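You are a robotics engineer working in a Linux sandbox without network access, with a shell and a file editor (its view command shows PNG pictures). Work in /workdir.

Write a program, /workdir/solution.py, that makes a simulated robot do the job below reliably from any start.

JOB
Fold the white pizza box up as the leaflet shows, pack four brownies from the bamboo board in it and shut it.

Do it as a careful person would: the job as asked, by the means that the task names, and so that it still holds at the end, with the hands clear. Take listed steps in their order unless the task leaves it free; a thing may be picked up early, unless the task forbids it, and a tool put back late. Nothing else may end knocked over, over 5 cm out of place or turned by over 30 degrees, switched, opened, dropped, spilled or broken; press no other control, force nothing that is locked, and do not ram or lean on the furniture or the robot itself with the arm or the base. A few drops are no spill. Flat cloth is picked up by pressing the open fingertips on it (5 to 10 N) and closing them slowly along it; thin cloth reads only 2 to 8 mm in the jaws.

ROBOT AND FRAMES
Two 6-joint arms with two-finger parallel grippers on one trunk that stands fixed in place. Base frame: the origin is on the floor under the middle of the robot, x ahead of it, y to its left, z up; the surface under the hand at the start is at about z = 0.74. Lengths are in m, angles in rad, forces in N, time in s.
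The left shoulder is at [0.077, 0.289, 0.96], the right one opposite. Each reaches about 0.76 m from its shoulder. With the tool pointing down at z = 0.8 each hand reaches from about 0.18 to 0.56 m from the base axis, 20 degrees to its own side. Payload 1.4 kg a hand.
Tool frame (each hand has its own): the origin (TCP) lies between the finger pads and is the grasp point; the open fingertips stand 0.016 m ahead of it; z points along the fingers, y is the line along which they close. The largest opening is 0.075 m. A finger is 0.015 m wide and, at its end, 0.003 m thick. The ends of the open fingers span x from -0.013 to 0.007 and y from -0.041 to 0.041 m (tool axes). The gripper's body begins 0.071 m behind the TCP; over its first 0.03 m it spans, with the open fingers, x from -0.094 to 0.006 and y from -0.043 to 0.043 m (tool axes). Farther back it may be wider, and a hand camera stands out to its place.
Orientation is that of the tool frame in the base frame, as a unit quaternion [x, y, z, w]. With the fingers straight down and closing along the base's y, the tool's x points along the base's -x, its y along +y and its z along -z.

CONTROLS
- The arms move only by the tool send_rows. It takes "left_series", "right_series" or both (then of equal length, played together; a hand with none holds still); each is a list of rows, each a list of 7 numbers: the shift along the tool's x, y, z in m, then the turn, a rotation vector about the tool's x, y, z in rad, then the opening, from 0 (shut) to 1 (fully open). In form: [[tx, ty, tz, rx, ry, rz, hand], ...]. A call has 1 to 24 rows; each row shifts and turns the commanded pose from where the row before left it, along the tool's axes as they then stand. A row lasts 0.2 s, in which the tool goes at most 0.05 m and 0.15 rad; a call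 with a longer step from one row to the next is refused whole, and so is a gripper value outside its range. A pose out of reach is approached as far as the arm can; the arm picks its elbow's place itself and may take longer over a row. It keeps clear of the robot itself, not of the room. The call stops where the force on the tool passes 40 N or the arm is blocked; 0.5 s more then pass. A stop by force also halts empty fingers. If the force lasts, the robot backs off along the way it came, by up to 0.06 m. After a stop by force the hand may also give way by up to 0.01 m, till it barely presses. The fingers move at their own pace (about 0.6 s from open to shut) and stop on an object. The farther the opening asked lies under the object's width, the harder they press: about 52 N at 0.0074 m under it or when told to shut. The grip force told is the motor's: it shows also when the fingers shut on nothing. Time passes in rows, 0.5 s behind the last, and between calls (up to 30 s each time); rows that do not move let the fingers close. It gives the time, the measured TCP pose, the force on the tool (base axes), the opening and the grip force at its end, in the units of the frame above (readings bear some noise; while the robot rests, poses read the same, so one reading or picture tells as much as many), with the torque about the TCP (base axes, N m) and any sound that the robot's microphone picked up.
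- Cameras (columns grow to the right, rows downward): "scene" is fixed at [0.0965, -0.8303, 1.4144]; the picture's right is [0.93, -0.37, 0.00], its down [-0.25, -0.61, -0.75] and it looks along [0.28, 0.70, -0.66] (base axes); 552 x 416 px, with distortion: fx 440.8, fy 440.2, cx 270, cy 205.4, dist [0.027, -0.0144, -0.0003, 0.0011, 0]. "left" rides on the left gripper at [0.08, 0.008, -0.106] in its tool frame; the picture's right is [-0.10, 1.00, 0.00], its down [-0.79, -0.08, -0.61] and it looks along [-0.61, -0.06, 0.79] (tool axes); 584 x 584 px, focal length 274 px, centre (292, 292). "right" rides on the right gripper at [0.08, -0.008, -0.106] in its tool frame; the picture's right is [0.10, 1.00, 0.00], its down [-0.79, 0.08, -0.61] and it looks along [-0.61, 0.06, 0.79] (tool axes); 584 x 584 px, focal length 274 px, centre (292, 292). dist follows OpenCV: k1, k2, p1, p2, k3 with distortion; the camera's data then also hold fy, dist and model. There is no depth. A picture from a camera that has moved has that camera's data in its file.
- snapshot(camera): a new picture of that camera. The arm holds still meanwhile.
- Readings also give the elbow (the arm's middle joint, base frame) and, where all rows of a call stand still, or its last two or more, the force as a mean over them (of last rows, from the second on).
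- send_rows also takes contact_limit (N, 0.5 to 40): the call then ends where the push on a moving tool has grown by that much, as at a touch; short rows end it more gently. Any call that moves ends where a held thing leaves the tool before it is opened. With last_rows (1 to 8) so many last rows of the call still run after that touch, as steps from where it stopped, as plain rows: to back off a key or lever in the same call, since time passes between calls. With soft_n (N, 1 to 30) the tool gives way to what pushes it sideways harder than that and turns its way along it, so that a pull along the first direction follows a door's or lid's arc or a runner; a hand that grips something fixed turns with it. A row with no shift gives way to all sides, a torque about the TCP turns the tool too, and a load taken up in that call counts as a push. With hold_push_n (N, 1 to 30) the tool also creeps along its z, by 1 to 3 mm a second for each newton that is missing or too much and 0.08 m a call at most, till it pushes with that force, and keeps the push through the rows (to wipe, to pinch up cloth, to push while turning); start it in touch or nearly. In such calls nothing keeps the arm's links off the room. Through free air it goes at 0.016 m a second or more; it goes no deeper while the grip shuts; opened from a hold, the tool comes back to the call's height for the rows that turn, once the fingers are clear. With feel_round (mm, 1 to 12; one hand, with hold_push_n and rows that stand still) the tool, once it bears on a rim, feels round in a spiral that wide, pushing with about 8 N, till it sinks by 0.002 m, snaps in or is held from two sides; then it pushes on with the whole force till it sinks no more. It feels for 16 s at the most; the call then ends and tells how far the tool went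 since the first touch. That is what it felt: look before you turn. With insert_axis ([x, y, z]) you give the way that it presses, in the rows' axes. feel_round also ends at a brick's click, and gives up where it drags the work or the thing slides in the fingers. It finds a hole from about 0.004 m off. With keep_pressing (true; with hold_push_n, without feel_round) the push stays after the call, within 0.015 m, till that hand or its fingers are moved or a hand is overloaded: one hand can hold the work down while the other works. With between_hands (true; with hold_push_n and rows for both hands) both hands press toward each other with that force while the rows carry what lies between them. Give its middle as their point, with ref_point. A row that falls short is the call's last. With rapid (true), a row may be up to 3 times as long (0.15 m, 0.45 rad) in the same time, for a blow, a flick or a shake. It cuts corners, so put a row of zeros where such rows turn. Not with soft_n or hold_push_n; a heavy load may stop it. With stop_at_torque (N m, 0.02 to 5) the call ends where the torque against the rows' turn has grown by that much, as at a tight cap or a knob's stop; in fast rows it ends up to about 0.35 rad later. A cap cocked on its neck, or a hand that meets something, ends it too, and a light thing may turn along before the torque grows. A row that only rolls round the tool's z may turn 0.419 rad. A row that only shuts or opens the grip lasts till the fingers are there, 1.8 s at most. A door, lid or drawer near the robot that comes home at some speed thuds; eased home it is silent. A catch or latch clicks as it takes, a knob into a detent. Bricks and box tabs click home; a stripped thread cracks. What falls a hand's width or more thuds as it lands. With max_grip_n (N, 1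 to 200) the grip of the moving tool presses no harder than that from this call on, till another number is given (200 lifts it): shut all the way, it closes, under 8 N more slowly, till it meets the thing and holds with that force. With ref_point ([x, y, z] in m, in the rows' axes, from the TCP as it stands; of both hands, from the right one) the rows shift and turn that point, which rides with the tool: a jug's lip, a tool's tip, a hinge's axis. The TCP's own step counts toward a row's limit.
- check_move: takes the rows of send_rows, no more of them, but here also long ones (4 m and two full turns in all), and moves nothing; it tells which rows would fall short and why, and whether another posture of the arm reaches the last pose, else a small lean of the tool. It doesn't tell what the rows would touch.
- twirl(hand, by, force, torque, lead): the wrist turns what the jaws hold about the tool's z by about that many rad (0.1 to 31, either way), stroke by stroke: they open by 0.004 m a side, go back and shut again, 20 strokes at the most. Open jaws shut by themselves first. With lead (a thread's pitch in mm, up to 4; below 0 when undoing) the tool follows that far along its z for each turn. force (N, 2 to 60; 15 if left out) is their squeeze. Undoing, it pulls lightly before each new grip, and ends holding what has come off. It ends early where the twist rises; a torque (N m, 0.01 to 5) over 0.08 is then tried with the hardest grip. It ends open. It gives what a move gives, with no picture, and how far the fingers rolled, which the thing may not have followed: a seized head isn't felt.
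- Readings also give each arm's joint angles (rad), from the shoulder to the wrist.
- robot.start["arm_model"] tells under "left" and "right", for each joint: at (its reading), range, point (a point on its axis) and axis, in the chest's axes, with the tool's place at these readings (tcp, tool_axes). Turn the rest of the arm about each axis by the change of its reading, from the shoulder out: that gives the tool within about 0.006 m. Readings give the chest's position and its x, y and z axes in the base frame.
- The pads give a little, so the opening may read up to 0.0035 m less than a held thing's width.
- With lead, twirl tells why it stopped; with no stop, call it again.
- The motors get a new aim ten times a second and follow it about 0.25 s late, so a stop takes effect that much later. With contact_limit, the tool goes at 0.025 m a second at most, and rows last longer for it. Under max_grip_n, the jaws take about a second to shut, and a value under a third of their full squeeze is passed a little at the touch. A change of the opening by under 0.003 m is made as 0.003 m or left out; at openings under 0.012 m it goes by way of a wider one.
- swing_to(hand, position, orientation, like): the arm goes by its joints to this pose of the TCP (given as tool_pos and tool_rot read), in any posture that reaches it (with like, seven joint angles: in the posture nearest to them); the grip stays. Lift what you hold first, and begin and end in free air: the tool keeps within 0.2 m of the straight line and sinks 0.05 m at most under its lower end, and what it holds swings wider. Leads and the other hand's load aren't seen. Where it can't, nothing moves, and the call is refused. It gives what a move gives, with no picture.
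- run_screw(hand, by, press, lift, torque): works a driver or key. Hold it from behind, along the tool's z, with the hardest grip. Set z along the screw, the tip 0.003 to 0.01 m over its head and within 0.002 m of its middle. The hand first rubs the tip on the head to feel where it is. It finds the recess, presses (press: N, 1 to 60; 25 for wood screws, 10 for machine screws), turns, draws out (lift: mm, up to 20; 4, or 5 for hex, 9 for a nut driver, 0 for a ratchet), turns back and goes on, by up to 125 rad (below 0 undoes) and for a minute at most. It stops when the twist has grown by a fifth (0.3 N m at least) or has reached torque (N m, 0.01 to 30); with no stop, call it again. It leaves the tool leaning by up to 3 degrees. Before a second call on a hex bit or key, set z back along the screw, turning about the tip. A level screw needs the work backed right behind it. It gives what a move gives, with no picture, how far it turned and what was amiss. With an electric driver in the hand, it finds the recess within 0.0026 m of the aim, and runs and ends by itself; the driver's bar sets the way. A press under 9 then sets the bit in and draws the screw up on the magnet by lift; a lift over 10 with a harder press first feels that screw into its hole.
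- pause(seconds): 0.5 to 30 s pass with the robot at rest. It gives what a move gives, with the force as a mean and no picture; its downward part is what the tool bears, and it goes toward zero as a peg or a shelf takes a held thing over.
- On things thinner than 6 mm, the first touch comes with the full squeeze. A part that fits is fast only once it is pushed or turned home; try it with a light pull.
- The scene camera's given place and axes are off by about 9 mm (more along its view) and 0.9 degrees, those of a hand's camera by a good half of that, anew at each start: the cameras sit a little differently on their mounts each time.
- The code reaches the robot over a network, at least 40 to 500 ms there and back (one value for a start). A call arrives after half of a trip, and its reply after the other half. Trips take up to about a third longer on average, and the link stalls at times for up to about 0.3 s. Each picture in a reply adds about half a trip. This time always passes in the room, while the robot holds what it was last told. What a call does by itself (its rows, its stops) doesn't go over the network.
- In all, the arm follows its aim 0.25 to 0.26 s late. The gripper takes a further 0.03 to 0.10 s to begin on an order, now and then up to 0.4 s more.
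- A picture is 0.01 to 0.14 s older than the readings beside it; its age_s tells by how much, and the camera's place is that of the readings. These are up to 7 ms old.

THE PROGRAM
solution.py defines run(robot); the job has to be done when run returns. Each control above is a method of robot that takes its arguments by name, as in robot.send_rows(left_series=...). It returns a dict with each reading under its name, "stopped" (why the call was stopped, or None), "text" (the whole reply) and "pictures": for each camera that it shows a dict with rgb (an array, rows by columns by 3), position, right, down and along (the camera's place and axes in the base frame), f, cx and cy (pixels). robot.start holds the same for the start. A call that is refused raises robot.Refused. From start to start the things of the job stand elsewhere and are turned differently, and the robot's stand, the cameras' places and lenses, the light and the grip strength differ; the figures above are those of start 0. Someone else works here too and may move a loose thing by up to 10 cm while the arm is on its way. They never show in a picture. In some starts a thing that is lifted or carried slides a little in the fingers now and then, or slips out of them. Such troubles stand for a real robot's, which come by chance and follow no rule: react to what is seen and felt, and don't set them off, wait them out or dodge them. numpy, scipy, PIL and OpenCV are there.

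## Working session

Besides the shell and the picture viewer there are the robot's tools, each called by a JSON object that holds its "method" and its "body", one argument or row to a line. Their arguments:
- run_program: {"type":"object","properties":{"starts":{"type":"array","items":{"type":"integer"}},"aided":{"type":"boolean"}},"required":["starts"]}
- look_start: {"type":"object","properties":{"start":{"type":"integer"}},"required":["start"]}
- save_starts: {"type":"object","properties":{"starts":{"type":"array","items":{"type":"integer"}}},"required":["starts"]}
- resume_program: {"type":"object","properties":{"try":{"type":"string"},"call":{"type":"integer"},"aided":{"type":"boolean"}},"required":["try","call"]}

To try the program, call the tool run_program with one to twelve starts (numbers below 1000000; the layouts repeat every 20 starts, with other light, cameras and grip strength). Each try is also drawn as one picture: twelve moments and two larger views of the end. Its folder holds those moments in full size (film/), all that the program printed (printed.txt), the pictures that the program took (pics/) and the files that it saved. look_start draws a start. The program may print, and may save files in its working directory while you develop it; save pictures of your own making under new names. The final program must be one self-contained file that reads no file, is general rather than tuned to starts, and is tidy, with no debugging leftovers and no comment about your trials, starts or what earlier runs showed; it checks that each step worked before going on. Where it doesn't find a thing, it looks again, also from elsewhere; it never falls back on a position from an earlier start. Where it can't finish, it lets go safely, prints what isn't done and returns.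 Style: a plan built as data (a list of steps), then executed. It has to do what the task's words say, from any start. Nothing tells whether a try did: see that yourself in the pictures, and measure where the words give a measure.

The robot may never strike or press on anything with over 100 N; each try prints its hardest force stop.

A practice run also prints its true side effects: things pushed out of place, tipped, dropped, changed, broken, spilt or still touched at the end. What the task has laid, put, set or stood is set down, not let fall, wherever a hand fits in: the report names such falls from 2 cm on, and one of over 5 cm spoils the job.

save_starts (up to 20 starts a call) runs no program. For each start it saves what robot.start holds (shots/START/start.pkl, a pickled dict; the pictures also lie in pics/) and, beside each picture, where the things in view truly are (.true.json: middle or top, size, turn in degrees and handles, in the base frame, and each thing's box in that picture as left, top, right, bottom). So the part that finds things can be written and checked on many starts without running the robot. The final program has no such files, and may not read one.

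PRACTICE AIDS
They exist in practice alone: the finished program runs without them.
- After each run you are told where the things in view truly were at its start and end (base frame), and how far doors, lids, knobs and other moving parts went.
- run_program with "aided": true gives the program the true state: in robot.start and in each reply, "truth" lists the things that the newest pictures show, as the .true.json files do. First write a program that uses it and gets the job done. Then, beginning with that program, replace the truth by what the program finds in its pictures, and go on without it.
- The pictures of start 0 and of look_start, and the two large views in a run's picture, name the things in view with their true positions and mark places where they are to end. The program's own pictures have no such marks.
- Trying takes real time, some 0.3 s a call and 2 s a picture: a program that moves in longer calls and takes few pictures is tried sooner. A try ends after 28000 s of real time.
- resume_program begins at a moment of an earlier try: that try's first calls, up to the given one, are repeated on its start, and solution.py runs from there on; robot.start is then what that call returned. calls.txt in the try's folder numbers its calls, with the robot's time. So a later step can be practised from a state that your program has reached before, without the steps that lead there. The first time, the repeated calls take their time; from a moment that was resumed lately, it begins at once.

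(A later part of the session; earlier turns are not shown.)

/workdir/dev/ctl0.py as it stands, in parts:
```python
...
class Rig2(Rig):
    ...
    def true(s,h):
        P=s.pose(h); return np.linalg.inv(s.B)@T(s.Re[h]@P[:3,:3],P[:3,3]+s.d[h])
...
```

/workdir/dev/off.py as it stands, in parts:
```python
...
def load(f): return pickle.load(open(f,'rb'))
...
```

```bash
cd /workdir; ls; ls dev runs; cat build.sh; cat lg; cat dev/base0.py dev/kin0.py
```

```text
__pycache__
build.sh
dev
lg
pics
runs
shots
solution.py
start0
tmp
dev:
base0.py
ctl0.py
e1.py
e2.py
e3.py
e4.py
e5.py
e6.py
e7.py
errs.py
geo_fit.py
kin0.py
kp.py
off.py
rect.py
vis0.py

runs:
002_start0
003_start0
004_start0
005_start0
006_start0
007_start0
008_start0
009_start0
010_start0
#!/bin/bash
cd /workdir; cat dev/base0.py dev/kin0.py dev/vis0.py dev/ctl0.py dev/$1.py > solution.py; python3 -m py_compile solution.py
#!/bin/bash
cd /workdir; R=$(ls -d runs/* | tail -1); cat $R/log.txt; tail -5 $R/printed.txt
import numpy as np, pickle, cv2
from scipy.spatial.transform import Rotation as Rot
from PIL import Image
np.set_printoptions(precision=4, suppress=True, linewidth=200)
A=np.array
def rz(d): return Rot.from_euler('z',d,degrees=True).as_matrix()
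def ry(d): return Rot.from_euler('y',d,degrees=True).as_matrix()
def rx(d): return Rot.from_euler('x',d,degrees=True).as_matrix()
DOWN=np.diag([-1.,1,-1])
def T(Rm,p):
    M=np.eye(4); M[:3,:3]=Rm; M[:3,3]=p; return M
def unit(v):
    v=A(v,float); return v/np.linalg.norm(v)
LOG=[]
def say(*a):
    LOG.append(' '.join(str(x) for x in a)); open('log.txt','w').write('\n'.join(LOG)+'\n')
def tip(Rm,p): return T(Rm,A(p)-Rm@A([0,0,0.016]))
class Rig:
    def __init__(s,robot):
        s.r=robot; s.last=robot.start; s.log=[]; s.n=0
        s.cmd={h:s.pose(h) for h in ('left','right')}
        s.open={h:min(1,s.last[h+'_width']/0.075) for h in ('left','right')}
        s.truth={}; s.note(robot.start); s.B=np.eye(4); s.box()
    def box(s):
        b=s.truth.get('white pizza box')
        if b: s.B=T(rz(b['yaw']+180),[b['centre'][0],b['centre'][1],0.74])
    def at(s,Rm,p): return tip(Rm,(s.B@A([*(A(p)/1000),1]))[:3])
    def pose(s,h):
        return T(Rot.from_quat(s.last[h+'_tool_rot']).as_matrix(),s.last[h+'_tool_pos'])
    def note(s,r):
        for t in r.get('truth',[]) if isinstance(r.get('truth'),list) else r.get('truth',{}).get('things',[]):
            s.truth[t['name'].replace('white pizza box ','')]=t
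    def hinges(s):
        b=s.truth.get('white pizza box',{})
        return ' '.join(f"{''.join(w[0] for w in k.split())}={v['now']:.0f}" for k,v in s.truth.items() if 'now' in v and abs(v['now'])>0.4)+f" box{[round(c*1000) for c in b.get('centre',[])]} {b.get('yaw')} {b.get('tilt')}"
    def show(s,h,tag=''):
        P=s.pose(h); e=(P[:3,3]-s.cmd[h][:3,3])*1000
        a=np.degrees(Rot.from_matrix(P[:3,:3]@s.cmd[h][:3,:3].T).as_rotvec())
        tp=np.linalg.inv(s.B)@P@A([0,0,.016,1]); F=s.B[:3,:3].T@A(s.last.get(h+'_mean force',s.last[h+'_ft_force']))
        x=[l[:110] for l in s.last['text'].split('\n') if not l.startswith(('left_','right_','chest','time','left joints','right joints','stops so'))]
        f=lambda v,d=0:'('+','.join(f'{k:.{d}f}' for k in v)+')'
        say(f"[{s.n}] {tag} {h[0]} tip{f(tp[:3]*1000,1)} err{f(s.B[:3,:3].T@e)} rot{f(a)} F{f(F)} w{s.last[h+'_width']*1000:.0f} |",s.hinges(),x or '')
    def swing(s,h,P,tag='swing'):
        s.last=s.r.swing_to(hand=h,position=list(map(float,P[:3,3])),orientation=list(map(float,Rot.from_matrix(P[:3,:3]).as_quat())))
        s.n+=1; s.cmd[h]=P.copy(); s.note(s.last); s.show(h,tag)
    def rows(s,h,poses,opening=None,step=0.03,turn=0.13):
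        out=[]; cur=s.cmd[h]; o=s.open[h] if opening is None else opening
        for P in poses:
            d=P[:3,3]-cur[:3,3]; rv=Rot.from_matrix(cur[:3,:3].T@P[:3,:3]).as_rotvec()
            n=max(1,int(np.ceil(max(np.linalg.norm(d)/step,np.linalg.norm(rv)/turn)-1e-6)))
            Rc=cur[:3,:3]
            for i in range(n):
                out.append([*map(float,Rc.T@d/n),*map(float,rv/n),float(o)]); Rc=Rc@Rot.from_rotvec(rv/n).as_matrix()
            cur=P
        return out
    def go(s,h,poses,opening=None,step=0.03,turn=0.13,tag='',**kw):
        if isinstance(poses,np.ndarray): poses=[poses]
        rows=s.rows(h,poses,opening,step,turn)
        if opening is not None: s.open[h]=opening
        s.cmd[h]=poses[-1].copy()
        for i in range(0,len(rows),24):
            s.last=s.r.send_rows(**{h+'_series':rows[i:i+24]},**kw); s.n+=1; s.note(s.last)
            if s.last['stopped']: break
        s.show(h,tag)
        if s.last['stopped'] or 'out of reach' in s.last['text']: s.cmd[h]=s.pose(h)
    def shift(s,h,d,**kw):
        P=s.cmd[h].copy(); P[:3,3]+=d; s.go(h,P,**kw)
    def snap(s,c,name=None):
        r=s.r.snapshot(camera=c); s.n+=1; s.note(r)
        p=r['pictures'][c]
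        if name:
            pickle.dump(dict(pic=p,last={k:v for k,v in s.last.items() if k!='pictures'},truth=r.get('truth')),open(name+'.pkl','wb'))
        say(f'[{s.n}] snap {c} {name or ""}',s.hinges())
        return p
class Arm:
    """Analytic kinematics from the arm model."""
    def __init__(s,model,chest):
        k=[0,1,3,4,5,6]
        s.at=A(model['at'])[k]; s.rng=A(model['range'])[k]; s.pt=A(model['point'])[k]+A(chest); s.ax=A([unit(a) for a in A(model['axis'])[k]])
        s.T0=T(A(model['tool_axes']).T,A(model['tcp'])+A(chest))
        u,_,vt=np.linalg.svd(s.T0[:3,:3]); s.T0[:3,:3]=u@vt
    def fk(s,q,jac=False):
        M=np.eye(4); pts=[]; axs=[]
        for i in range(6):
            pts.append(M[:3,:3]@s.pt[i]+M[:3,3]); axs.append(M[:3,:3]@s.ax[i])
            Rm=cv2.Rodrigues(s.ax[i]*(q[i]-s.at[i]))[0]
            M=M@T(Rm,s.pt[i]-Rm@s.pt[i])
        M=M@s.T0
        if jac:
            axs=A(axs); pts=A(pts)
            return M,np.vstack([np.cross(axs,M[:3,3]-pts).T,axs.T]),pts
        return M
    def ik(s,P,q=None):
        q=s.at.copy() if q is None else A(q,float)
        for it in range(60):
            M,J,_=s.fk(q,True)
            e=np.r_[P[:3,3]-M[:3,3],cv2.Rodrigues(P[:3,:3]@M[:3,:3].T)[0].ravel()*0.2]
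            if np.linalg.norm(e)<1e-5: break
            J[3:]*=0.2
            dq=np.linalg.solve(J.T@J+1e-5*np.eye(6),J.T@e)
            q=q+dq*min(1,0.3/np.abs(dq).max())
        margin=np.minimum(q-s.rng[:,0],s.rng[:,1]-q)
        return q,(margin.min() if np.linalg.norm(e)<1e-3 else -9)
```

```bash
cd /workdir; cat dev/vis0.py dev/ctl0.py dev/off.py; cat dev/e7.py
```

```text
CARD=0.0028
def _mirror(poly): return [(-u,v) for u,v in poly][::-1]
def _blank():
    """name: (parent, point on the crease, crease axis, outline, indices of outline edges that are creases); mm, flat."""
    side=[(86.5,-88.2),(135,-88.2),(135,88.2),(86.5,88.2)]
    fear=[(90.5,88.2),(133,88.2),(133,128.2),(123,148.2),(90.5,148.2)]
    bear=[(90.1,-88.2),(90.1,-144.2),(123,-144.2),(133,-124.2),(133,-88.2)]
    wing=[(81.2,-145.8),(81.2,-307.6),(122.4,-291.3),(122.4,-190),(109,-165.5),(100.5,-155.4),(91.4,-148.8)]
    P={'base':(None,(0,0),(1,0),[(-86.5,-91.5),(86.5,-91.5),(86.5,91.5),(-86.5,91.5)],(0,1,2,3)),
       'far':('base',(86.5,0),(0,-1),side,(0,2,3)),
       'near':('base',(-86.5,0),(0,1),_mirror(side),(0,2,3)),
       'far front ear':('far',(0,88.2),(1,0),fear,(0,)),
       'near front ear':('near',(0,88.2),(1,0),_mirror(fear),(3,)),
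       'far back ear':('far',(0,-88.2),(-1,0),bear,(4,)),
       'near back ear':('near',(0,-88.2),(-1,0),_mirror(bear),(4,)),
       'front':('base',(0,91.5),(1,0),[(-88.8,91.5),(88.8,91.5),(88.8,139.7),(-88.8,139.7)],(0,2)),
       'rim':('front',(0,139.7),(1,0),[(-84.6,139.7),(84.6,139.7),(84.6,146.5),(-84.6,146.5)],(0,2)),
       'inner':('rim',(0,146.5),(1,0),[(-84.6,146.5),(84.6,146.5),(81.2,192.8),(-81.2,192.8)],(0,2)),
       'back':('base',(0,-91.5),(-1,0),[(-86.5,-140),(86.5,-140),(86.5,-91.5),(-86.5,-91.5)],(0,2)),
       'lid':('back',(0,-140),(-1,0),[(-81.2,-313.4),(81.2,-313.4),(81.2,-140),(-81.2,-140)],(0,1,2,3)),
       'far wing':('lid',(81.2,0),(0,-1),wing,(0,)),
       'near wing':('lid',(-81.2,0),(0,1),_mirror(wing),(5,)),
       'flap':('lid',(0,-313.4),(-1,0),[(-66,-353.3),(66,-353.3),(77.7,-313.4),(-77.7,-313.4)],(2,))}
    return P
BLANK=_blank(); NAMES=list(BLANK)
EXTRA=[('inner',[(-31,192.8),(31,192.8)][::-1]),('inner',[(64,195.6),(32,195.6)]),('inner',[(-32,195.6),(-64,195.6)]),('inner',[(81.2,192.8),(66,192.8)]),('inner',[(-66,192.8),(-81.2,192.8)])]
for sg in (1,-1):
    a,b=sorted((sg*29.7,sg*66))
    EXTRA+=[('base',[(b,82.7),(a,82.7)]),('base',[(a,87),(b,87)]),('base',[(a,82.7),(a,87)]),('base',[(b,87),(b,82.7)])]
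def panel_frames(ang):
    F={}
    for n,(par,p,ax,_,_) in BLANK.items():
        if par is None: F[n]=np.eye(4); continue
        Rm=cv2.Rodrigues(A([*ax,0.])*np.radians(ang.get(n,0)))[0]; c=A([p[0]/1000,p[1]/1000,CARD/2])
        F[n]=F[par]@T(Rm,c-Rm@c)
    return F
def _samples(step=3.0):
    pts=[];nrm=[];own=[];seg=[]
    segs=[(n,poly[i],poly[(i+1)%len(poly)]) for n,(_,_,_,poly,cr) in BLANK.items() for i in range(len(poly)) if i not in cr]+[(n,*e) for n,e in EXTRA]
    for j,(n,a,b) in enumerate(segs):
        a=A(a,float);b=A(b,float);L=np.linalg.norm(b-a);k=max(1,int((L-3)/step));d=(b-a)/L
        for t in (np.arange(k)+.5)/k:
            pts.append(a+d*(1.5+t*(L-3)));nrm.append([d[1],-d[0]]);own.append(NAMES.index(n));seg.append(j)
    return A(pts)/1000,A(nrm),A(own),A(seg),segs
S_PT,S_N,S_OWN,S_SEG,SEGS=_samples()
def cam_pose(p): return T(np.linalg.qr(A([p['right'],p['down'],p['along']]).T)[0]*np.sign(np.diag(np.linalg.qr(A([p['right'],p['down'],p['along']]).T)[1])),p['position'])
def to_pixels(p,X):
    x=X[...,0]/X[...,2]; y=X[...,1]/X[...,2]
    if p.get('dist') is not None:
        k1,k2,p1,p2,k3=p['dist']; r=np.minimum(x*x+y*y,1.5); q=1+k1*r+k2*r*r+k3*r**3
        x,y=x*q+2*p1*x*y+p2*(r+2*x*x),y*q+p1*(r+2*y*y)+2*p2*x*y
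    return np.stack([p['f']*x+p['cx']-.5,p.get('fy',p['f'])*y+p['cy']-.5],-1)
def xf(M,X): return X@M[:3,:3].T+M[:3,3]
def ray_hits(F,eye,X,grow=0.0):
    """For each panel: ray parameter (1 at X) where eye->X crosses it, nan where it does not."""
    out=np.full((len(NAMES),len(X)),np.nan)
    for i,n in enumerate(NAMES):
        Mi=np.linalg.inv(F[n]); e=xf(Mi,eye); d=xf(Mi,X)-e
        t=(CARD/2-e[2])/np.where(np.abs(d[:,2])<1e-9,1e-9,d[:,2]); q=e[:2]+t[:,None]*d[:,:2]
        poly=A(BLANK[n][3])/1000; ed=np.roll(poly,-1,0)-poly; ed/=np.linalg.norm(ed,axis=1)[:,None]
        ins=((ed[None,:,0]*(q[:,None,1]-poly[None,:,1])-ed[None,:,1]*(q[:,None,0]-poly[None,:,0]))>-grow).all(1)&(t>0)
        out[i,ins]=t[ins]
    return out
def edge_points(C,ang):
    """Outline samples on the faces that look at the camera C (box frame): points, outward steps, seen?, over card?"""
    F=panel_frames(ang); eye=C[:3,3]; X=np.zeros((len(S_PT),3)); N=X.copy(); face=np.zeros(len(X))
    for i,n in enumerate(NAMES):
        m=S_OWN==i; e=xf(np.linalg.inv(F[n]),eye); z=CARD if e[2]>CARD/2 else 0.
        X[m]=xf(F[n],np.c_[S_PT[m],np.full(m.sum(),z)]); N[m]=np.c_[S_N[m],np.zeros(m.sum())]@F[n][:3,:3].T
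        face[m]=abs(e[2]-z)/np.linalg.norm(X[m]-eye,axis=1)
    dist=np.linalg.norm(X-eye,axis=1)
    h=ray_hits(F,eye,X,0.001); h[S_OWN,np.arange(len(X))]=np.nan
    seen=~((h-1)*dist<-0.001).any(0)&(face>0.12)
    h=ray_hits(F,eye,X+N*0.003); h[S_OWN,np.arange(len(X))]=np.nan
    return X,N,seen,np.isfinite(h).any(0),F
def ancestors(n):
    return [] if n is None or n=='base' else [n]+ancestors(BLANK[n][0])
def prepare(p):
    rgb=cv2.GaussianBlur(p['rgb'].astype(np.float32),(0,0),0.7)
    p['blue']=np.log(rgb[...,2]+12); p['chroma']=np.log((rgb[...,2]+6)/(rgb[...,0]+6))
    v=rgb.max(2); p['dark']=cv2.dilate(cv2.morphologyEx((v<0.30*np.percentile(v,90)).astype(np.uint8),cv2.MORPH_OPEN,np.ones((6,6),np.uint8)),np.ones((7,7),np.uint8)).astype(np.float32)
def look(im,uv): return cv2.remap(im,uv[...,0].astype(np.float32),uv[...,1].astype(np.float32),cv2.INTER_LINEAR,borderMode=cv2.BORDER_REPLICATE)
def fit(p,C0,ang0,free={},sig=(0.012,0.06),reach=(28,20,14,9,6,4,3,3),pivot=None,debug=False):
    """Camera pose in the box frame (and the hinge angles in free: name -> sigma) from the card's outline."""
    if 'blue' not in p: prepare(p)
    C=C0.copy(); ang=dict(ang0); H,W=p['blue'].shape; fr=list(free); x=np.zeros(6+len(fr))
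    prior=1/A([sig[0]]*3+[sig[1]]*3+[np.radians(free[k]) for k in fr]); pivot=C0[:3,3] if pivot is None else pivot
    for R_ in reach:
        X,N,seen,over,F=edge_points(C,ang); Ci=np.linalg.inv(C); Xc=xf(Ci,X)
        uv=to_pixels(p,Xc); 
        tan=to_pixels(p,xf(Ci,X+1e-4*A([F[NAMES[o]][:3,:3]@[-n[1],n[0],0] for o,n in zip(S_OWN,S_N)])))-uv
        n2=np.c_[tan[:,1],-tan[:,0]]; n2/=np.linalg.norm(n2,axis=1)[:,None]+1e-12
        n2*=np.sign(((to_pixels(p,xf(Ci,X+1e-4*N))-uv)*n2).sum(1))[:,None]
        ok=seen&(Xc[:,2]>0.03)&(uv>3).all(1)&(uv[:,0]<W-4)&(uv[:,1]<H-4)
        i=np.flatnonzero(ok)
        if len(i)<10: return None
        s=np.arange(-R_-1,R_+1.01,0.5); line=uv[i,None]+s[None,:,None]*n2[i,None]
        t2=np.c_[-n2[i,1],n2[i,0]][:,None]
        b=(look(p['blue'],line)+look(p['blue'],line+t2*1.5)+look(p['blue'],line-t2*1.5))/3; g=(b[:,:-4]-b[:,4:]); dk=look(p['dark'],line)[:,2:-2]>0; s=s[2:-2]
        g=np.where(dk,0,g); sc=np.minimum(g,0.35+0.1*g)*np.exp(-0.5*(s/(R_*0.9))**2)
        k=np.clip(sc.argmax(1),1,len(s)-2); r=np.arange(len(i))
        den=g[r,k-1]-2*g[r,k]+g[r,k+1]; off=s[k]+np.clip(0.5*(g[r,k-1]-g[r,k+1])/np.where(den<-1e-6,den,-1),-1,1)*0.5
        good=(g[r,k]>0.08)&~dk[r,k-1]&~dk[r,k+1]&(k>1)&(k<len(s)-2); w0=good*np.where(over[i],0.4,1.)
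        z=Xc[i,2]; gp=np.c_[n2[i]*p['f']/z[:,None],-(n2[i]*Xc[i,:2]).sum(1)*p['f']/z**2]@C[:3,:3].T
        J=[-gp,-np.cross(X[i]-pivot-x[:3],gp)]
        for kname in fr:
            par,pp,ax=BLANK[kname][:3]; a3=F[kname][:3,:3]@[*ax,0]; c=xf(F[kname],A([pp[0]/1000,pp[1]/1000,CARD/2]))
            m=A([kname in ancestors(n) for n in NAMES])[S_OWN[i]]
            J.append((m*(np.cross(a3,X[i]-c)*gp).sum(1))[:,None])
        J=np.hstack(J); dx=np.zeros(len(x))
        for it in range(6):
            res=off-J@dx; c=max(0.7,R_/3*0.75**it); w=w0/(1+(res/c)**2)**2*0.25/max(1,c/1.0)**2
            Hm=J.T@(J*w[:,None])+np.diag(prior**2); dx=np.linalg.solve(Hm,J.T@(w*off)-prior**2*x)
        x+=dx; Rm=cv2.Rodrigues(x[3:6])[0]; C=T(Rm@C0[:3,:3],pivot+x[:3]+Rm@(C0[:3,3]-pivot))
        for j,kname in enumerate(fr): ang[kname]=ang0.get(kname,0)+np.degrees(x[6+j])
    res=off-J@dx; inl=good&(np.abs(res)<1.5); vis=~dk[:,len(s)//2]
    return dict(C=C,ang=ang,n=int(inl.sum()),of=int(vis.sum()),rms=float(np.sqrt(np.mean(res[inl]**2))) if inl.any() else 9,cov=np.linalg.inv(Hm),i=i,res=res,good=good,inl=inl,scale=z/p['f'],uv=uv[i],x=x)
def overlay(p,C,ang,r=None,k=2):
    im=cv2.resize(p['rgb'],None,fx=k,fy=k,interpolation=cv2.INTER_CUBIC)
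    X,N,seen,over,F=edge_points(C,ang); Xc=xf(np.linalg.inv(C),X); uv=to_pixels(p,Xc)
    col={} if r is None else dict(zip(r['i'],r['inl']))
    for j in np.flatnonzero(seen&(Xc[:,2]>0.02)):
        if np.abs(uv[j]).max()<2000: cv2.circle(im,tuple(np.round((uv[j]+.5)*k-.5).astype(int).tolist()),1,(0,200,0) if col.get(j) else (255,0,0),-1)
    return im
APEX=A([0.0065,0.0014,0.013])
def find_apex(p,guess,half=36,k=4):
    x0,y0=int(guess[0])-half,int(guess[1])-half
    im=cv2.resize(cv2.GaussianBlur(p['rgb'][y0:y0+2*half+20,x0:x0+2*half,0].astype(np.float32),(0,0),0.6),None,fx=k,fy=k,interpolation=cv2.INTER_CUBIC)
    lo,hi=np.percentile(im,3),np.percentile(im,70)
    m=cv2.morphologyEx((im<lo+0.36*(hi-lo)).astype(np.uint8),cv2.MORPH_OPEN,cv2.getStructuringElement(cv2.MORPH_ELLIPSE,(3*k+1,3*k+1)))
    n,lab=cv2.connectedComponents(m); cnt=np.bincount(lab[-1],minlength=n); cnt[0]=0
    if cnt.max()==0: return None
    ys,xs=np.nonzero(lab==cnt.argmax()); top=ys.min()
    if top<2: return None
    return A([xs[ys<top+1.5*k].mean()+.5,top])/k-.5+[x0,y0]
def ray(p,uv): return A([(uv[0]+.5-p['cx'])/p['f'],(uv[1]+.5-p['cy'])/p['f'],1.])
def calibrate_mount(p,P,width):
    """Camera in the tool frame, from where the open fingertips show."""
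    M=np.linalg.inv(P)@cam_pose(p); tips=A([APEX*[1,s,1]+[0,s*width/2,0] for s in (-1,1)])
    uv=[find_apex(p,g) for g in to_pixels(p,xf(np.linalg.inv(M),tips))]
    if uv[0] is None or uv[1] is None: return None
    r=[M[:3,:3]@ray(p,q) for q in uv]
    lam,res=np.linalg.lstsq(np.c_[-r[0],r[1]],tips[1]-tips[0],rcond=None)[:2]
    pos=(tips[0]-lam[0]*r[0]+tips[1]-lam[1]*r[1])/2
    return T(M[:3,:3],pos),pos-M[:3,3],np.sqrt(res.sum()),uv
TIP=A([0,0,0.016])
class Rig2(Rig):
    def __init__(s,robot):
        s.d={h:np.zeros(3) for h in ('left','right')}; s.Re={h:np.eye(3) for h in ('left','right')}
        super().__init__(robot); s.M={}
        for h in ('left','right'):
            s.M[h]=calibrate_mount(robot.start['pictures'][h],s.pose(h),s.last[h+'_width'])[0]
        s.arm={h:Arm(robot.start['arm_model'][h],robot.start['chest position']) for h in s.M}
    def box(s):
        th=s.truth; src=[];dst=[]
        for n,k,q in [('white pizza box','centre',(0,0)),('left side','pivot',(86.5,0)),('right side','pivot',(-86.5,0)),('back wall','pivot',(0,-91.5)),('front wall','pivot',(0,91.5))]:
            if n in th: src.append(A(q)/1000); dst.append(A(th[n][k]).ravel()[:2])
        src=A(src)@[1,1j]; dst=A(dst)@[1,1j]; z=((dst-dst.mean())*np.conj(src-src.mean())).sum(); z/=abs(z); o=dst.mean()-z*src.mean()
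        s.B=T(rz(np.degrees(np.angle(z))),[o.real,o.imag,0.74])
    KEY={'far':'left side','near':'right side','far front ear':'left front ear','near front ear':'right front ear','far back ear':'left back ear','near back ear':'right back ear','front':'front wall','rim':'wall top','inner':'inner wall','back':'back wall','lid':'lid','far wing':'left lid wing','near wing':'right lid wing','flap':'lid flap'}
    def ang(s): return {k:s.truth[v]['now'] for k,v in s.KEY.items() if v in s.truth}
    def true(s,h):
        P=s.pose(h); return np.linalg.inv(s.B)@T(s.Re[h]@P[:3,:3],P[:3,3]+s.d[h])
    def aim(s,h,Rm,p,pt=TIP):
        """command for tool attitude Rm (box frame) with tool point pt at p (mm, box frame)"""
        X=s.B@T(Rm,A(p)/1000-Rm@pt); return T(s.Re[h].T@X[:3,:3],X[:3,3]-s.d[h])
    def look(s,h,name=None):
        p=s.snap(h,name); X=s.true(h)
        r=fit(p,X@s.M[h],s.ang(),sig=(0.004,0.03),reach=(20,14,9,6,4,3,3),pivot=X[:3,3])
        Xw=s.B@r['C']@np.linalg.inv(s.M[h]); P=s.pose(h)
        if r['n']>0.6*r['of']: s.d[h]=Xw[:3,3]-P[:3,3]; s.Re[h]=Xw[:3,:3]@P[:3,:3].T
        LOG.pop(); say('  look',h,r['n'],r['of'],np.round(r['x'][:3]*1000,1),np.round(np.degrees(r['x'][3:]),1),'sd',np.round(np.sqrt(np.diag(r['cov'])[:3])*1000,1))
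        if name: Image.fromarray(overlay(p,r['C'],s.ang(),r,1)).save(name+'.png')
    def settle(s,h,P,tol=0.0006,n=4):
        for i in range(n):
            e=P[:3,3]-s.pose(h)[:3,3]
            if np.abs(e).max()<tol: break
            s.quiet=True; s.shift(h,e*(np.abs(e)>tol*0.6)); s.quiet=False
        s.show(h,f'settle{i}')
    quiet=False; pt=TIP
    def show(s,h,tag=''):
        s.log.append((h,s.cmd[h].copy(),{k:v for k,v in s.last.items() if k.startswith(h) or k in ('stopped','text')})); pickle.dump(s.log,open('calls.pkl','wb'))
        if s.quiet: return
        P=s.pose(h); e=(P[:3,3]-s.cmd[h][:3,3])*1000
        tp=xf(s.true(h),s.pt); F=s.B[:3,:3].T@A(s.last.get(h+'_mean force',s.last[h+'_ft_force']))
        x=[l[:120] for l in s.last['text'].split('\n') if not l.startswith(('left_','right_','chest','time','left joints','right joints','stops so'))]
        f=lambda v,d=0:'('+','.join(f'{k:.{d}f}' for k in v)+')'
        hs=s.hinges(); a,b=hs.split(' box'); 
        if b==getattr(s,'_b',None): hs=a
        s._b=b
        say(f"[{s.n}] {tag} {h[0]} {f(tp*1000,1)} e{f(s.B[:3,:3].T@e)} F{f(F)} w{s.last[h+'_width']*1000:.0f} |",hs,x or '')
    KP=A([250,250,150,20,14,12.])
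    def lean(s,h,P,F,pt=TIP):
        """command that makes the tool, held at P, push with F (box axes) at its point pt"""
        q=A(s.last[h+'_joint angles'])[[0,1,3,4,5,6]]; _,J,_=s.arm[h].fk(q,True); F=s.B[:3,:3]@A(F,float)
        d=J@(J.T@np.r_[F,np.cross(P[:3,:3]@pt,F)]/s.KP)
        return T(Rot.from_rotvec(d[3:]).as_matrix()@P[:3,:3],P[:3,3]+d[:3])
    def land(s,h,Rm,p,pt):
        """touch the surface under p; the height estimate is then corrected"""
        s.go(h,s.aim(h,Rm,A(p)+[0,0,-3.5],pt),step=0.003)
        for i in range(4):
            if (s.pose(h)[2,3]-s.cmd[h][2,3])>0.003: break
            s.shift(h,[0,0,-0.002])
        z=xf(s.true(h),pt)[2]; s.d[h][2]-=z-p[2]/1000; say('  landed at %.1f'%(z*1000))
exec(open('/workdir/dev/base0.py').read()); exec(open('/workdir/dev/kin0.py').read())
S0=pickle.load(open('/workdir/shots/0/start.pkl','rb'))
ARM={h:Arm(S0['arm_model'][h],S0['chest position']) for h in ('left','right')}
def tip(Rm,p): return T(Rm,A(p)-Rm@A([0,0,0.016]))
exec(open('/workdir/dev/vis0.py').read())
def load(f): return pickle.load(open(f,'rb'))
def sheet(ims,cols,name='tmp/a.png',scale=1):
    h=max(i.shape[0] for i in ims); w=max(i.shape[1] for i in ims); rows=-(-len(ims)//cols)
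    W=np.zeros((h*rows,w*cols,3),np.uint8)
    for i,m in enumerate(ims): W[(i//cols)*h:(i//cols)*h+m.shape[0],(i%cols)*w:(i%cols)*w+m.shape[1]]=m
    if scale!=1: W=cv2.resize(W,None,fx=scale,fy=scale,interpolation=cv2.INTER_AREA if scale<1 else cv2.INTER_CUBIC)
    Image.fromarray(W).save('/workdir/'+name)
def run(robot):
    g=Rig2(robot); g.quiet=True
    RL=rz(-55)@ry(-25)@DOWN
    g.go('right',g.aim('right',DOWN,[50,-50,120]),opening=0)
    g.go('left',[g.aim('left',RL,[0,40,150]),g.aim('left',RL,[0,40,20])],opening=0)
    g.go('left',g.aim('left',RL,[0,40,-6]),step=0.006)
    g.snap('scene'); h='right'
    for name,sg,yaw,ramp,op,N in [('open',-1,90,12,0.4,8),('open',1,90,7,0.4,8),('edge',1,0,-3,0,9)]:
        say('==',name,sg,ramp,N); key='left side' if sg>0 else 'right side'; v=-60
        RR=ry(sg*ramp)@rz(yaw)@DOWN
        g.pt=A([0,np.sign((RR@[0,1,0])[0])*sg*op*0.0375,0.016]) if op else A([0.005,0,0.016])
        at=lambda p: g.aim(h,RR,p,g.pt)
        g.quiet=True
        g.go(h,[g.aim(h,RR,[sg*138,v,90],g.pt),at([sg*138,v,8])],opening=op)
        g.look(h,f'{name}{sg}'); g.snap('scene'); g.quiet=False
        g.land(h,RR,[sg*137.5,v,0],g.pt)
        g.go(h,at([sg*137.5,v,0.7]))
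        g.go(h,[at([sg*134.5,v,0.8]),g.lean(h,at([sg*135,v,0.8]),[-sg*N,0,0],g.pt)],step=0.004)
        for a in (4,9,15,25,35):
            r=np.radians(a); g.go(h,g.lean(h,at([sg*(86.5+48.5*np.cos(r)),v,0.8+48.5*np.sin(r)]),[-sg*N,0,N*np.sin(r)*.7],g.pt),step=0.004)
            if abs(g.truth[key]['now'])<0.3*a-0.5: break
        if abs(g.truth[key]['now'])>15:
            g.snap(h,f'up{sg}{name}')
            g.go(h,at([sg*(86.5+48.5*np.cos(r)+2),v,0.8+48.5*np.sin(r)]),step=0.006)
        g.go(h,[at([sg*150,v,30]),at([sg*150,v,90])])
    g.snap('right')
```

View /workdir/start0/pics/000_scene.png

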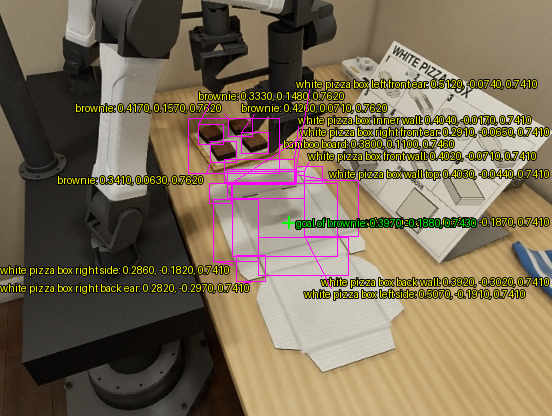

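```bash
cd /workdir; ls shots/0/pics tmp runs/010_start0 runs/008_start0; python3 -c "
import json
d=json.load(open('shots/0/pics/000_scene.true.json'))
for t in (d if isinstance(d,list) else d.get('things',d)): print(t)
" | cut -c1-700; cat runs/009_start0/log.txt | cut -c1-200 | head -70
```

```text
runs/008_start0:
calls.pkl
calls.txt
film
film.png
log.txt
pics
printed.txt
solution.py

runs/010_start0:
calls.pkl
calls.txt
edge1.pkl
edge1.png
film
film.png
log.txt
open-1.pkl
open-1.png
open1.pkl
open1.png
pics
printed.txt
solution.py

shots/0/pics:
000_left.json
000_left.png
000_left.true.json
000_right.json
000_right.png
000_right.true.json
000_scene.json
000_scene.png
000_scene.true.json

tmp:
a.png
all_scene.png
leaf.png
leaf2.png
s0.png
{'name': 'white pizza box', 'centre': [0.397, -0.187, 0.741], 'size': [0.173, 0.183, 0.003], 'yaw': 178.0, 'tilt': 0, 'foot_top_z': [0.74, 0.743], 'box': [232, 183, 337, 256]}
{'name': 'brownie', 'centre': [0.341, 0.063, 0.762], 'size': [0.05, 0.05, 0.02], 'yaw': -86.0, 'tilt': 0, 'foot_top_z': [0.752, 0.772], 'box': [210, 141, 236, 162]}
{'name': 'white pizza box inside', 'top': [0.397, -0.188, 0.743], 'size': [0.146, 0.146], 'yaw': 178.0}
{'name': 'brownie', 'centre': [0.426, 0.071, 0.762], 'size': [0.05, 0.05, 0.02], 'yaw': -81.0, 'tilt': 0, 'foot_top_z': [0.752, 0.772], 'box': [241, 132, 268, 153]}
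{'name': 'brownie', 'centre': [0.417, 0.157, 0.762], 'size': [0.05, 0.05, 0.02], 'yaw': -88.0, 'tilt': 0, 'foot_top_z': [0.752, 0.772], 'box': [228, 118, 252, 136]}
{'name': 'brownie', 'centre': [0.333, 0.148, 0.762], 'size': [0.05, 0.05, 0.02], 'yaw': -79.0, 'tilt': 0, 'foot_top_z': [0.752, 0.772], 'box': [198, 124, 223, 144]}
{'name': 'bamboo board', 'centre': [0.38, 0.11, 0.746], 'size': [0.18, 0.18, 0.012], 'yaw': -83.0, 'tilt': 0, 'foot_top_z': [0.74, 0.752], 'box': [188, 118, 279, 173]}
{'name': 'white pizza box right side', 'centre': [0.286, -0.182, 0.741], 'moves': 'turns', 'axis': [0.04, 1.0, 0.0], 'pivot': [0.31, -0.183, 0.741], 'now': 0.0, 'shut_open': [90.0, 0.0], 'box': [213, 199, 258, 261]}
{'name': 'white pizza box front wall', 'centre': [0.402, -0.071, 0.741], 'moves': 'turns', 'axis': [1.0, -0.04, 0.0], 'pivot': [0.401, -0.095, 0.741], 'now': -0.0, 'shut_open': [90.0, 0.0], 'box': [227, 171, 304, 198]}
{'name': 'white pizza box right front ear', 'centre': [0.291, -0.065, 0.741], 'handles': [[0.296, -0.042, 0.741]], 'moves': 'turns', 'axis': [1.0, -0.04, 0.0], 'pivot': [0.289, -0.094, 0.741], 'now': -0.0, 'shut_open': [90.0, 0.0], 'box': [209, 183, 231, 203]}
{'name': 'white pizza box back wall', 'centre': [0.392, -0.302, 0.741], 'moves': 'turns', 'axis': [-1.0, 0.04, 0.0], 'pivot': [0.393, -0.278, 0.741], 'now': -0.0, 'shut_open': [90.0, 0.0], 'box': [258, 237, 348, 275]}
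{'name': 'white pizza box wall top', 'centre': [0.403, -0.044, 0.741], 'moves': 'turns', 'axis': [1.0, -0.04, 0.0], 'pivot': [0.403, -0.047, 0.741], 'now': -0.0, 'shut_open': [90.0, 0.0], 'box': [227, 169, 295, 184]}
{'name': 'white pizza box right back ear', 'centre': [0.282, -0.297, 0.741], 'handles': [[0.285, -0.318, 0.741]], 'moves': 'turns', 'axis': [-1.0, 0.04, 0.0], 'pivot': [0.282, -0.27, 0.741], 'now': 0.0, 'shut_open': [90.0, 0.0], 'box': [236, 255, 265, 281]}
{'name': 'white pizza box left side', 'centre': [0.507, -0.191, 0.741], 'moves': 'turns', 'axis': [-0.04, -1.0, 0.0], 'pivot': [0.483, -0.19, 0.741], 'now': 0.0, 'shut_open': [90.0, 0.0], 'box': [304, 180, 358, 236]}
{'name': 'white pizza box inner wall', 'centre': [0.404, -0.017, 0.741], 'handles': [[0.405, -0.001, 0.741]], 'moves': 'turns', 'axis': [1.0, -0.04, 0.0], 'pivot': [0.403, -0.04, 0.741], 'now': 0.0, 'shut_open': [90.0, 0.0], 'box': [224, 159, 294, 182]}
{'name': 'white pizza box left front ear', 'centre': [0.512, -0.074, 0.741], 'handles': [[0.503, -0.051, 0.741]], 'moves': 'turns', 'axis': [1.0, -0.04, 0.0], 'pivot': [0.512, -0.103, 0.741], 'now': -0.0, 'shut_open': [90.0, 0.0], 'box': [296, 166, 322, 183]}
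[24] snap scene   box[397, -187, 741] 178.0 0
== open 15
  look left 126 155 [ 0.1  3.2 -2.9] [ 1.4 -1.1 -1.2] sd [0.8 0.6 1.9]
[27] snap scene   box[397, -187, 741] 178.0 0
[28]  l (-108.0,153.1,2.3) e(-0,2,0) F(1,-1,-0) w38 |  box[397, -187, 741] 178.0 0 
[32] settle3 l (-108.7,151.5,1.7) e(-4,5,2) F(-1,2,4) w38 |  
[33]  l (-108.1,145.5,2.1) e(-3,12,-2) F(-1,5,2) w38 |  
[34]  l (-108.4,145.2,3.8) e(-3,13,-4) F(-1,4,0) w38 | rfe=1 
[35]  l (-108.2,144.9,7.5) e(-3,14,-5) F(1,3,-0) w38 | rfe=4 
[36]  l (-108.2,143.6,15.9) e(-3,13,-5) F(0,4,-2) w38 | rfe=12 
[37]  l (-108.4,141.8,24.3) e(-3,13,-4) F(-1,3,-0) w38 | rfe=21 
[38]  l (-109.1,138.6,29.4) e(-1,17,-3) F(0,7,2) w38 | rfe=27 
[39]  l (-109.5,133.9,36.5) e(-2,22,-4) F(1,9,4) w38 | rfe=35 
[40] snap left ear60 rfe=36 box[397, -187, 741] 178.0 0
[41] snap scene  rfe=36 box[397, -187, 741] 178.0 0
[42]  l (-109.9,128.5,42.4) e(-2,27,-3) F(-0,10,5) w38 | rfe=42 
[43]  l (-110.7,125.3,43.9) e(-3,35,-3) F(1,11,9) w39 | rfe=45 box[396, -187, 741] 178.0 0 
[44]  l (-117.7,119.4,41.3) e(-10,43,-4) F(-1,14,8) w39 | rfe=41 box[394, -191, 741] -180.0 0 
[45]  l (-107.1,61.9,35.1) e(1,3,0) F(-1,3,0) w38 | rfe=19 
[46]  l (-105.6,59.8,82.5) e(2,1,-2) F(-0,0,-1) w38 | rfe=19 
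[46]  l (-106.4,59.1,83.4) e(1,-0,-1) F(1,-1,-0) w38 | rfe=19 
[47] snap right  rfe=19 box[394, -191, 741] -180.0 0
```

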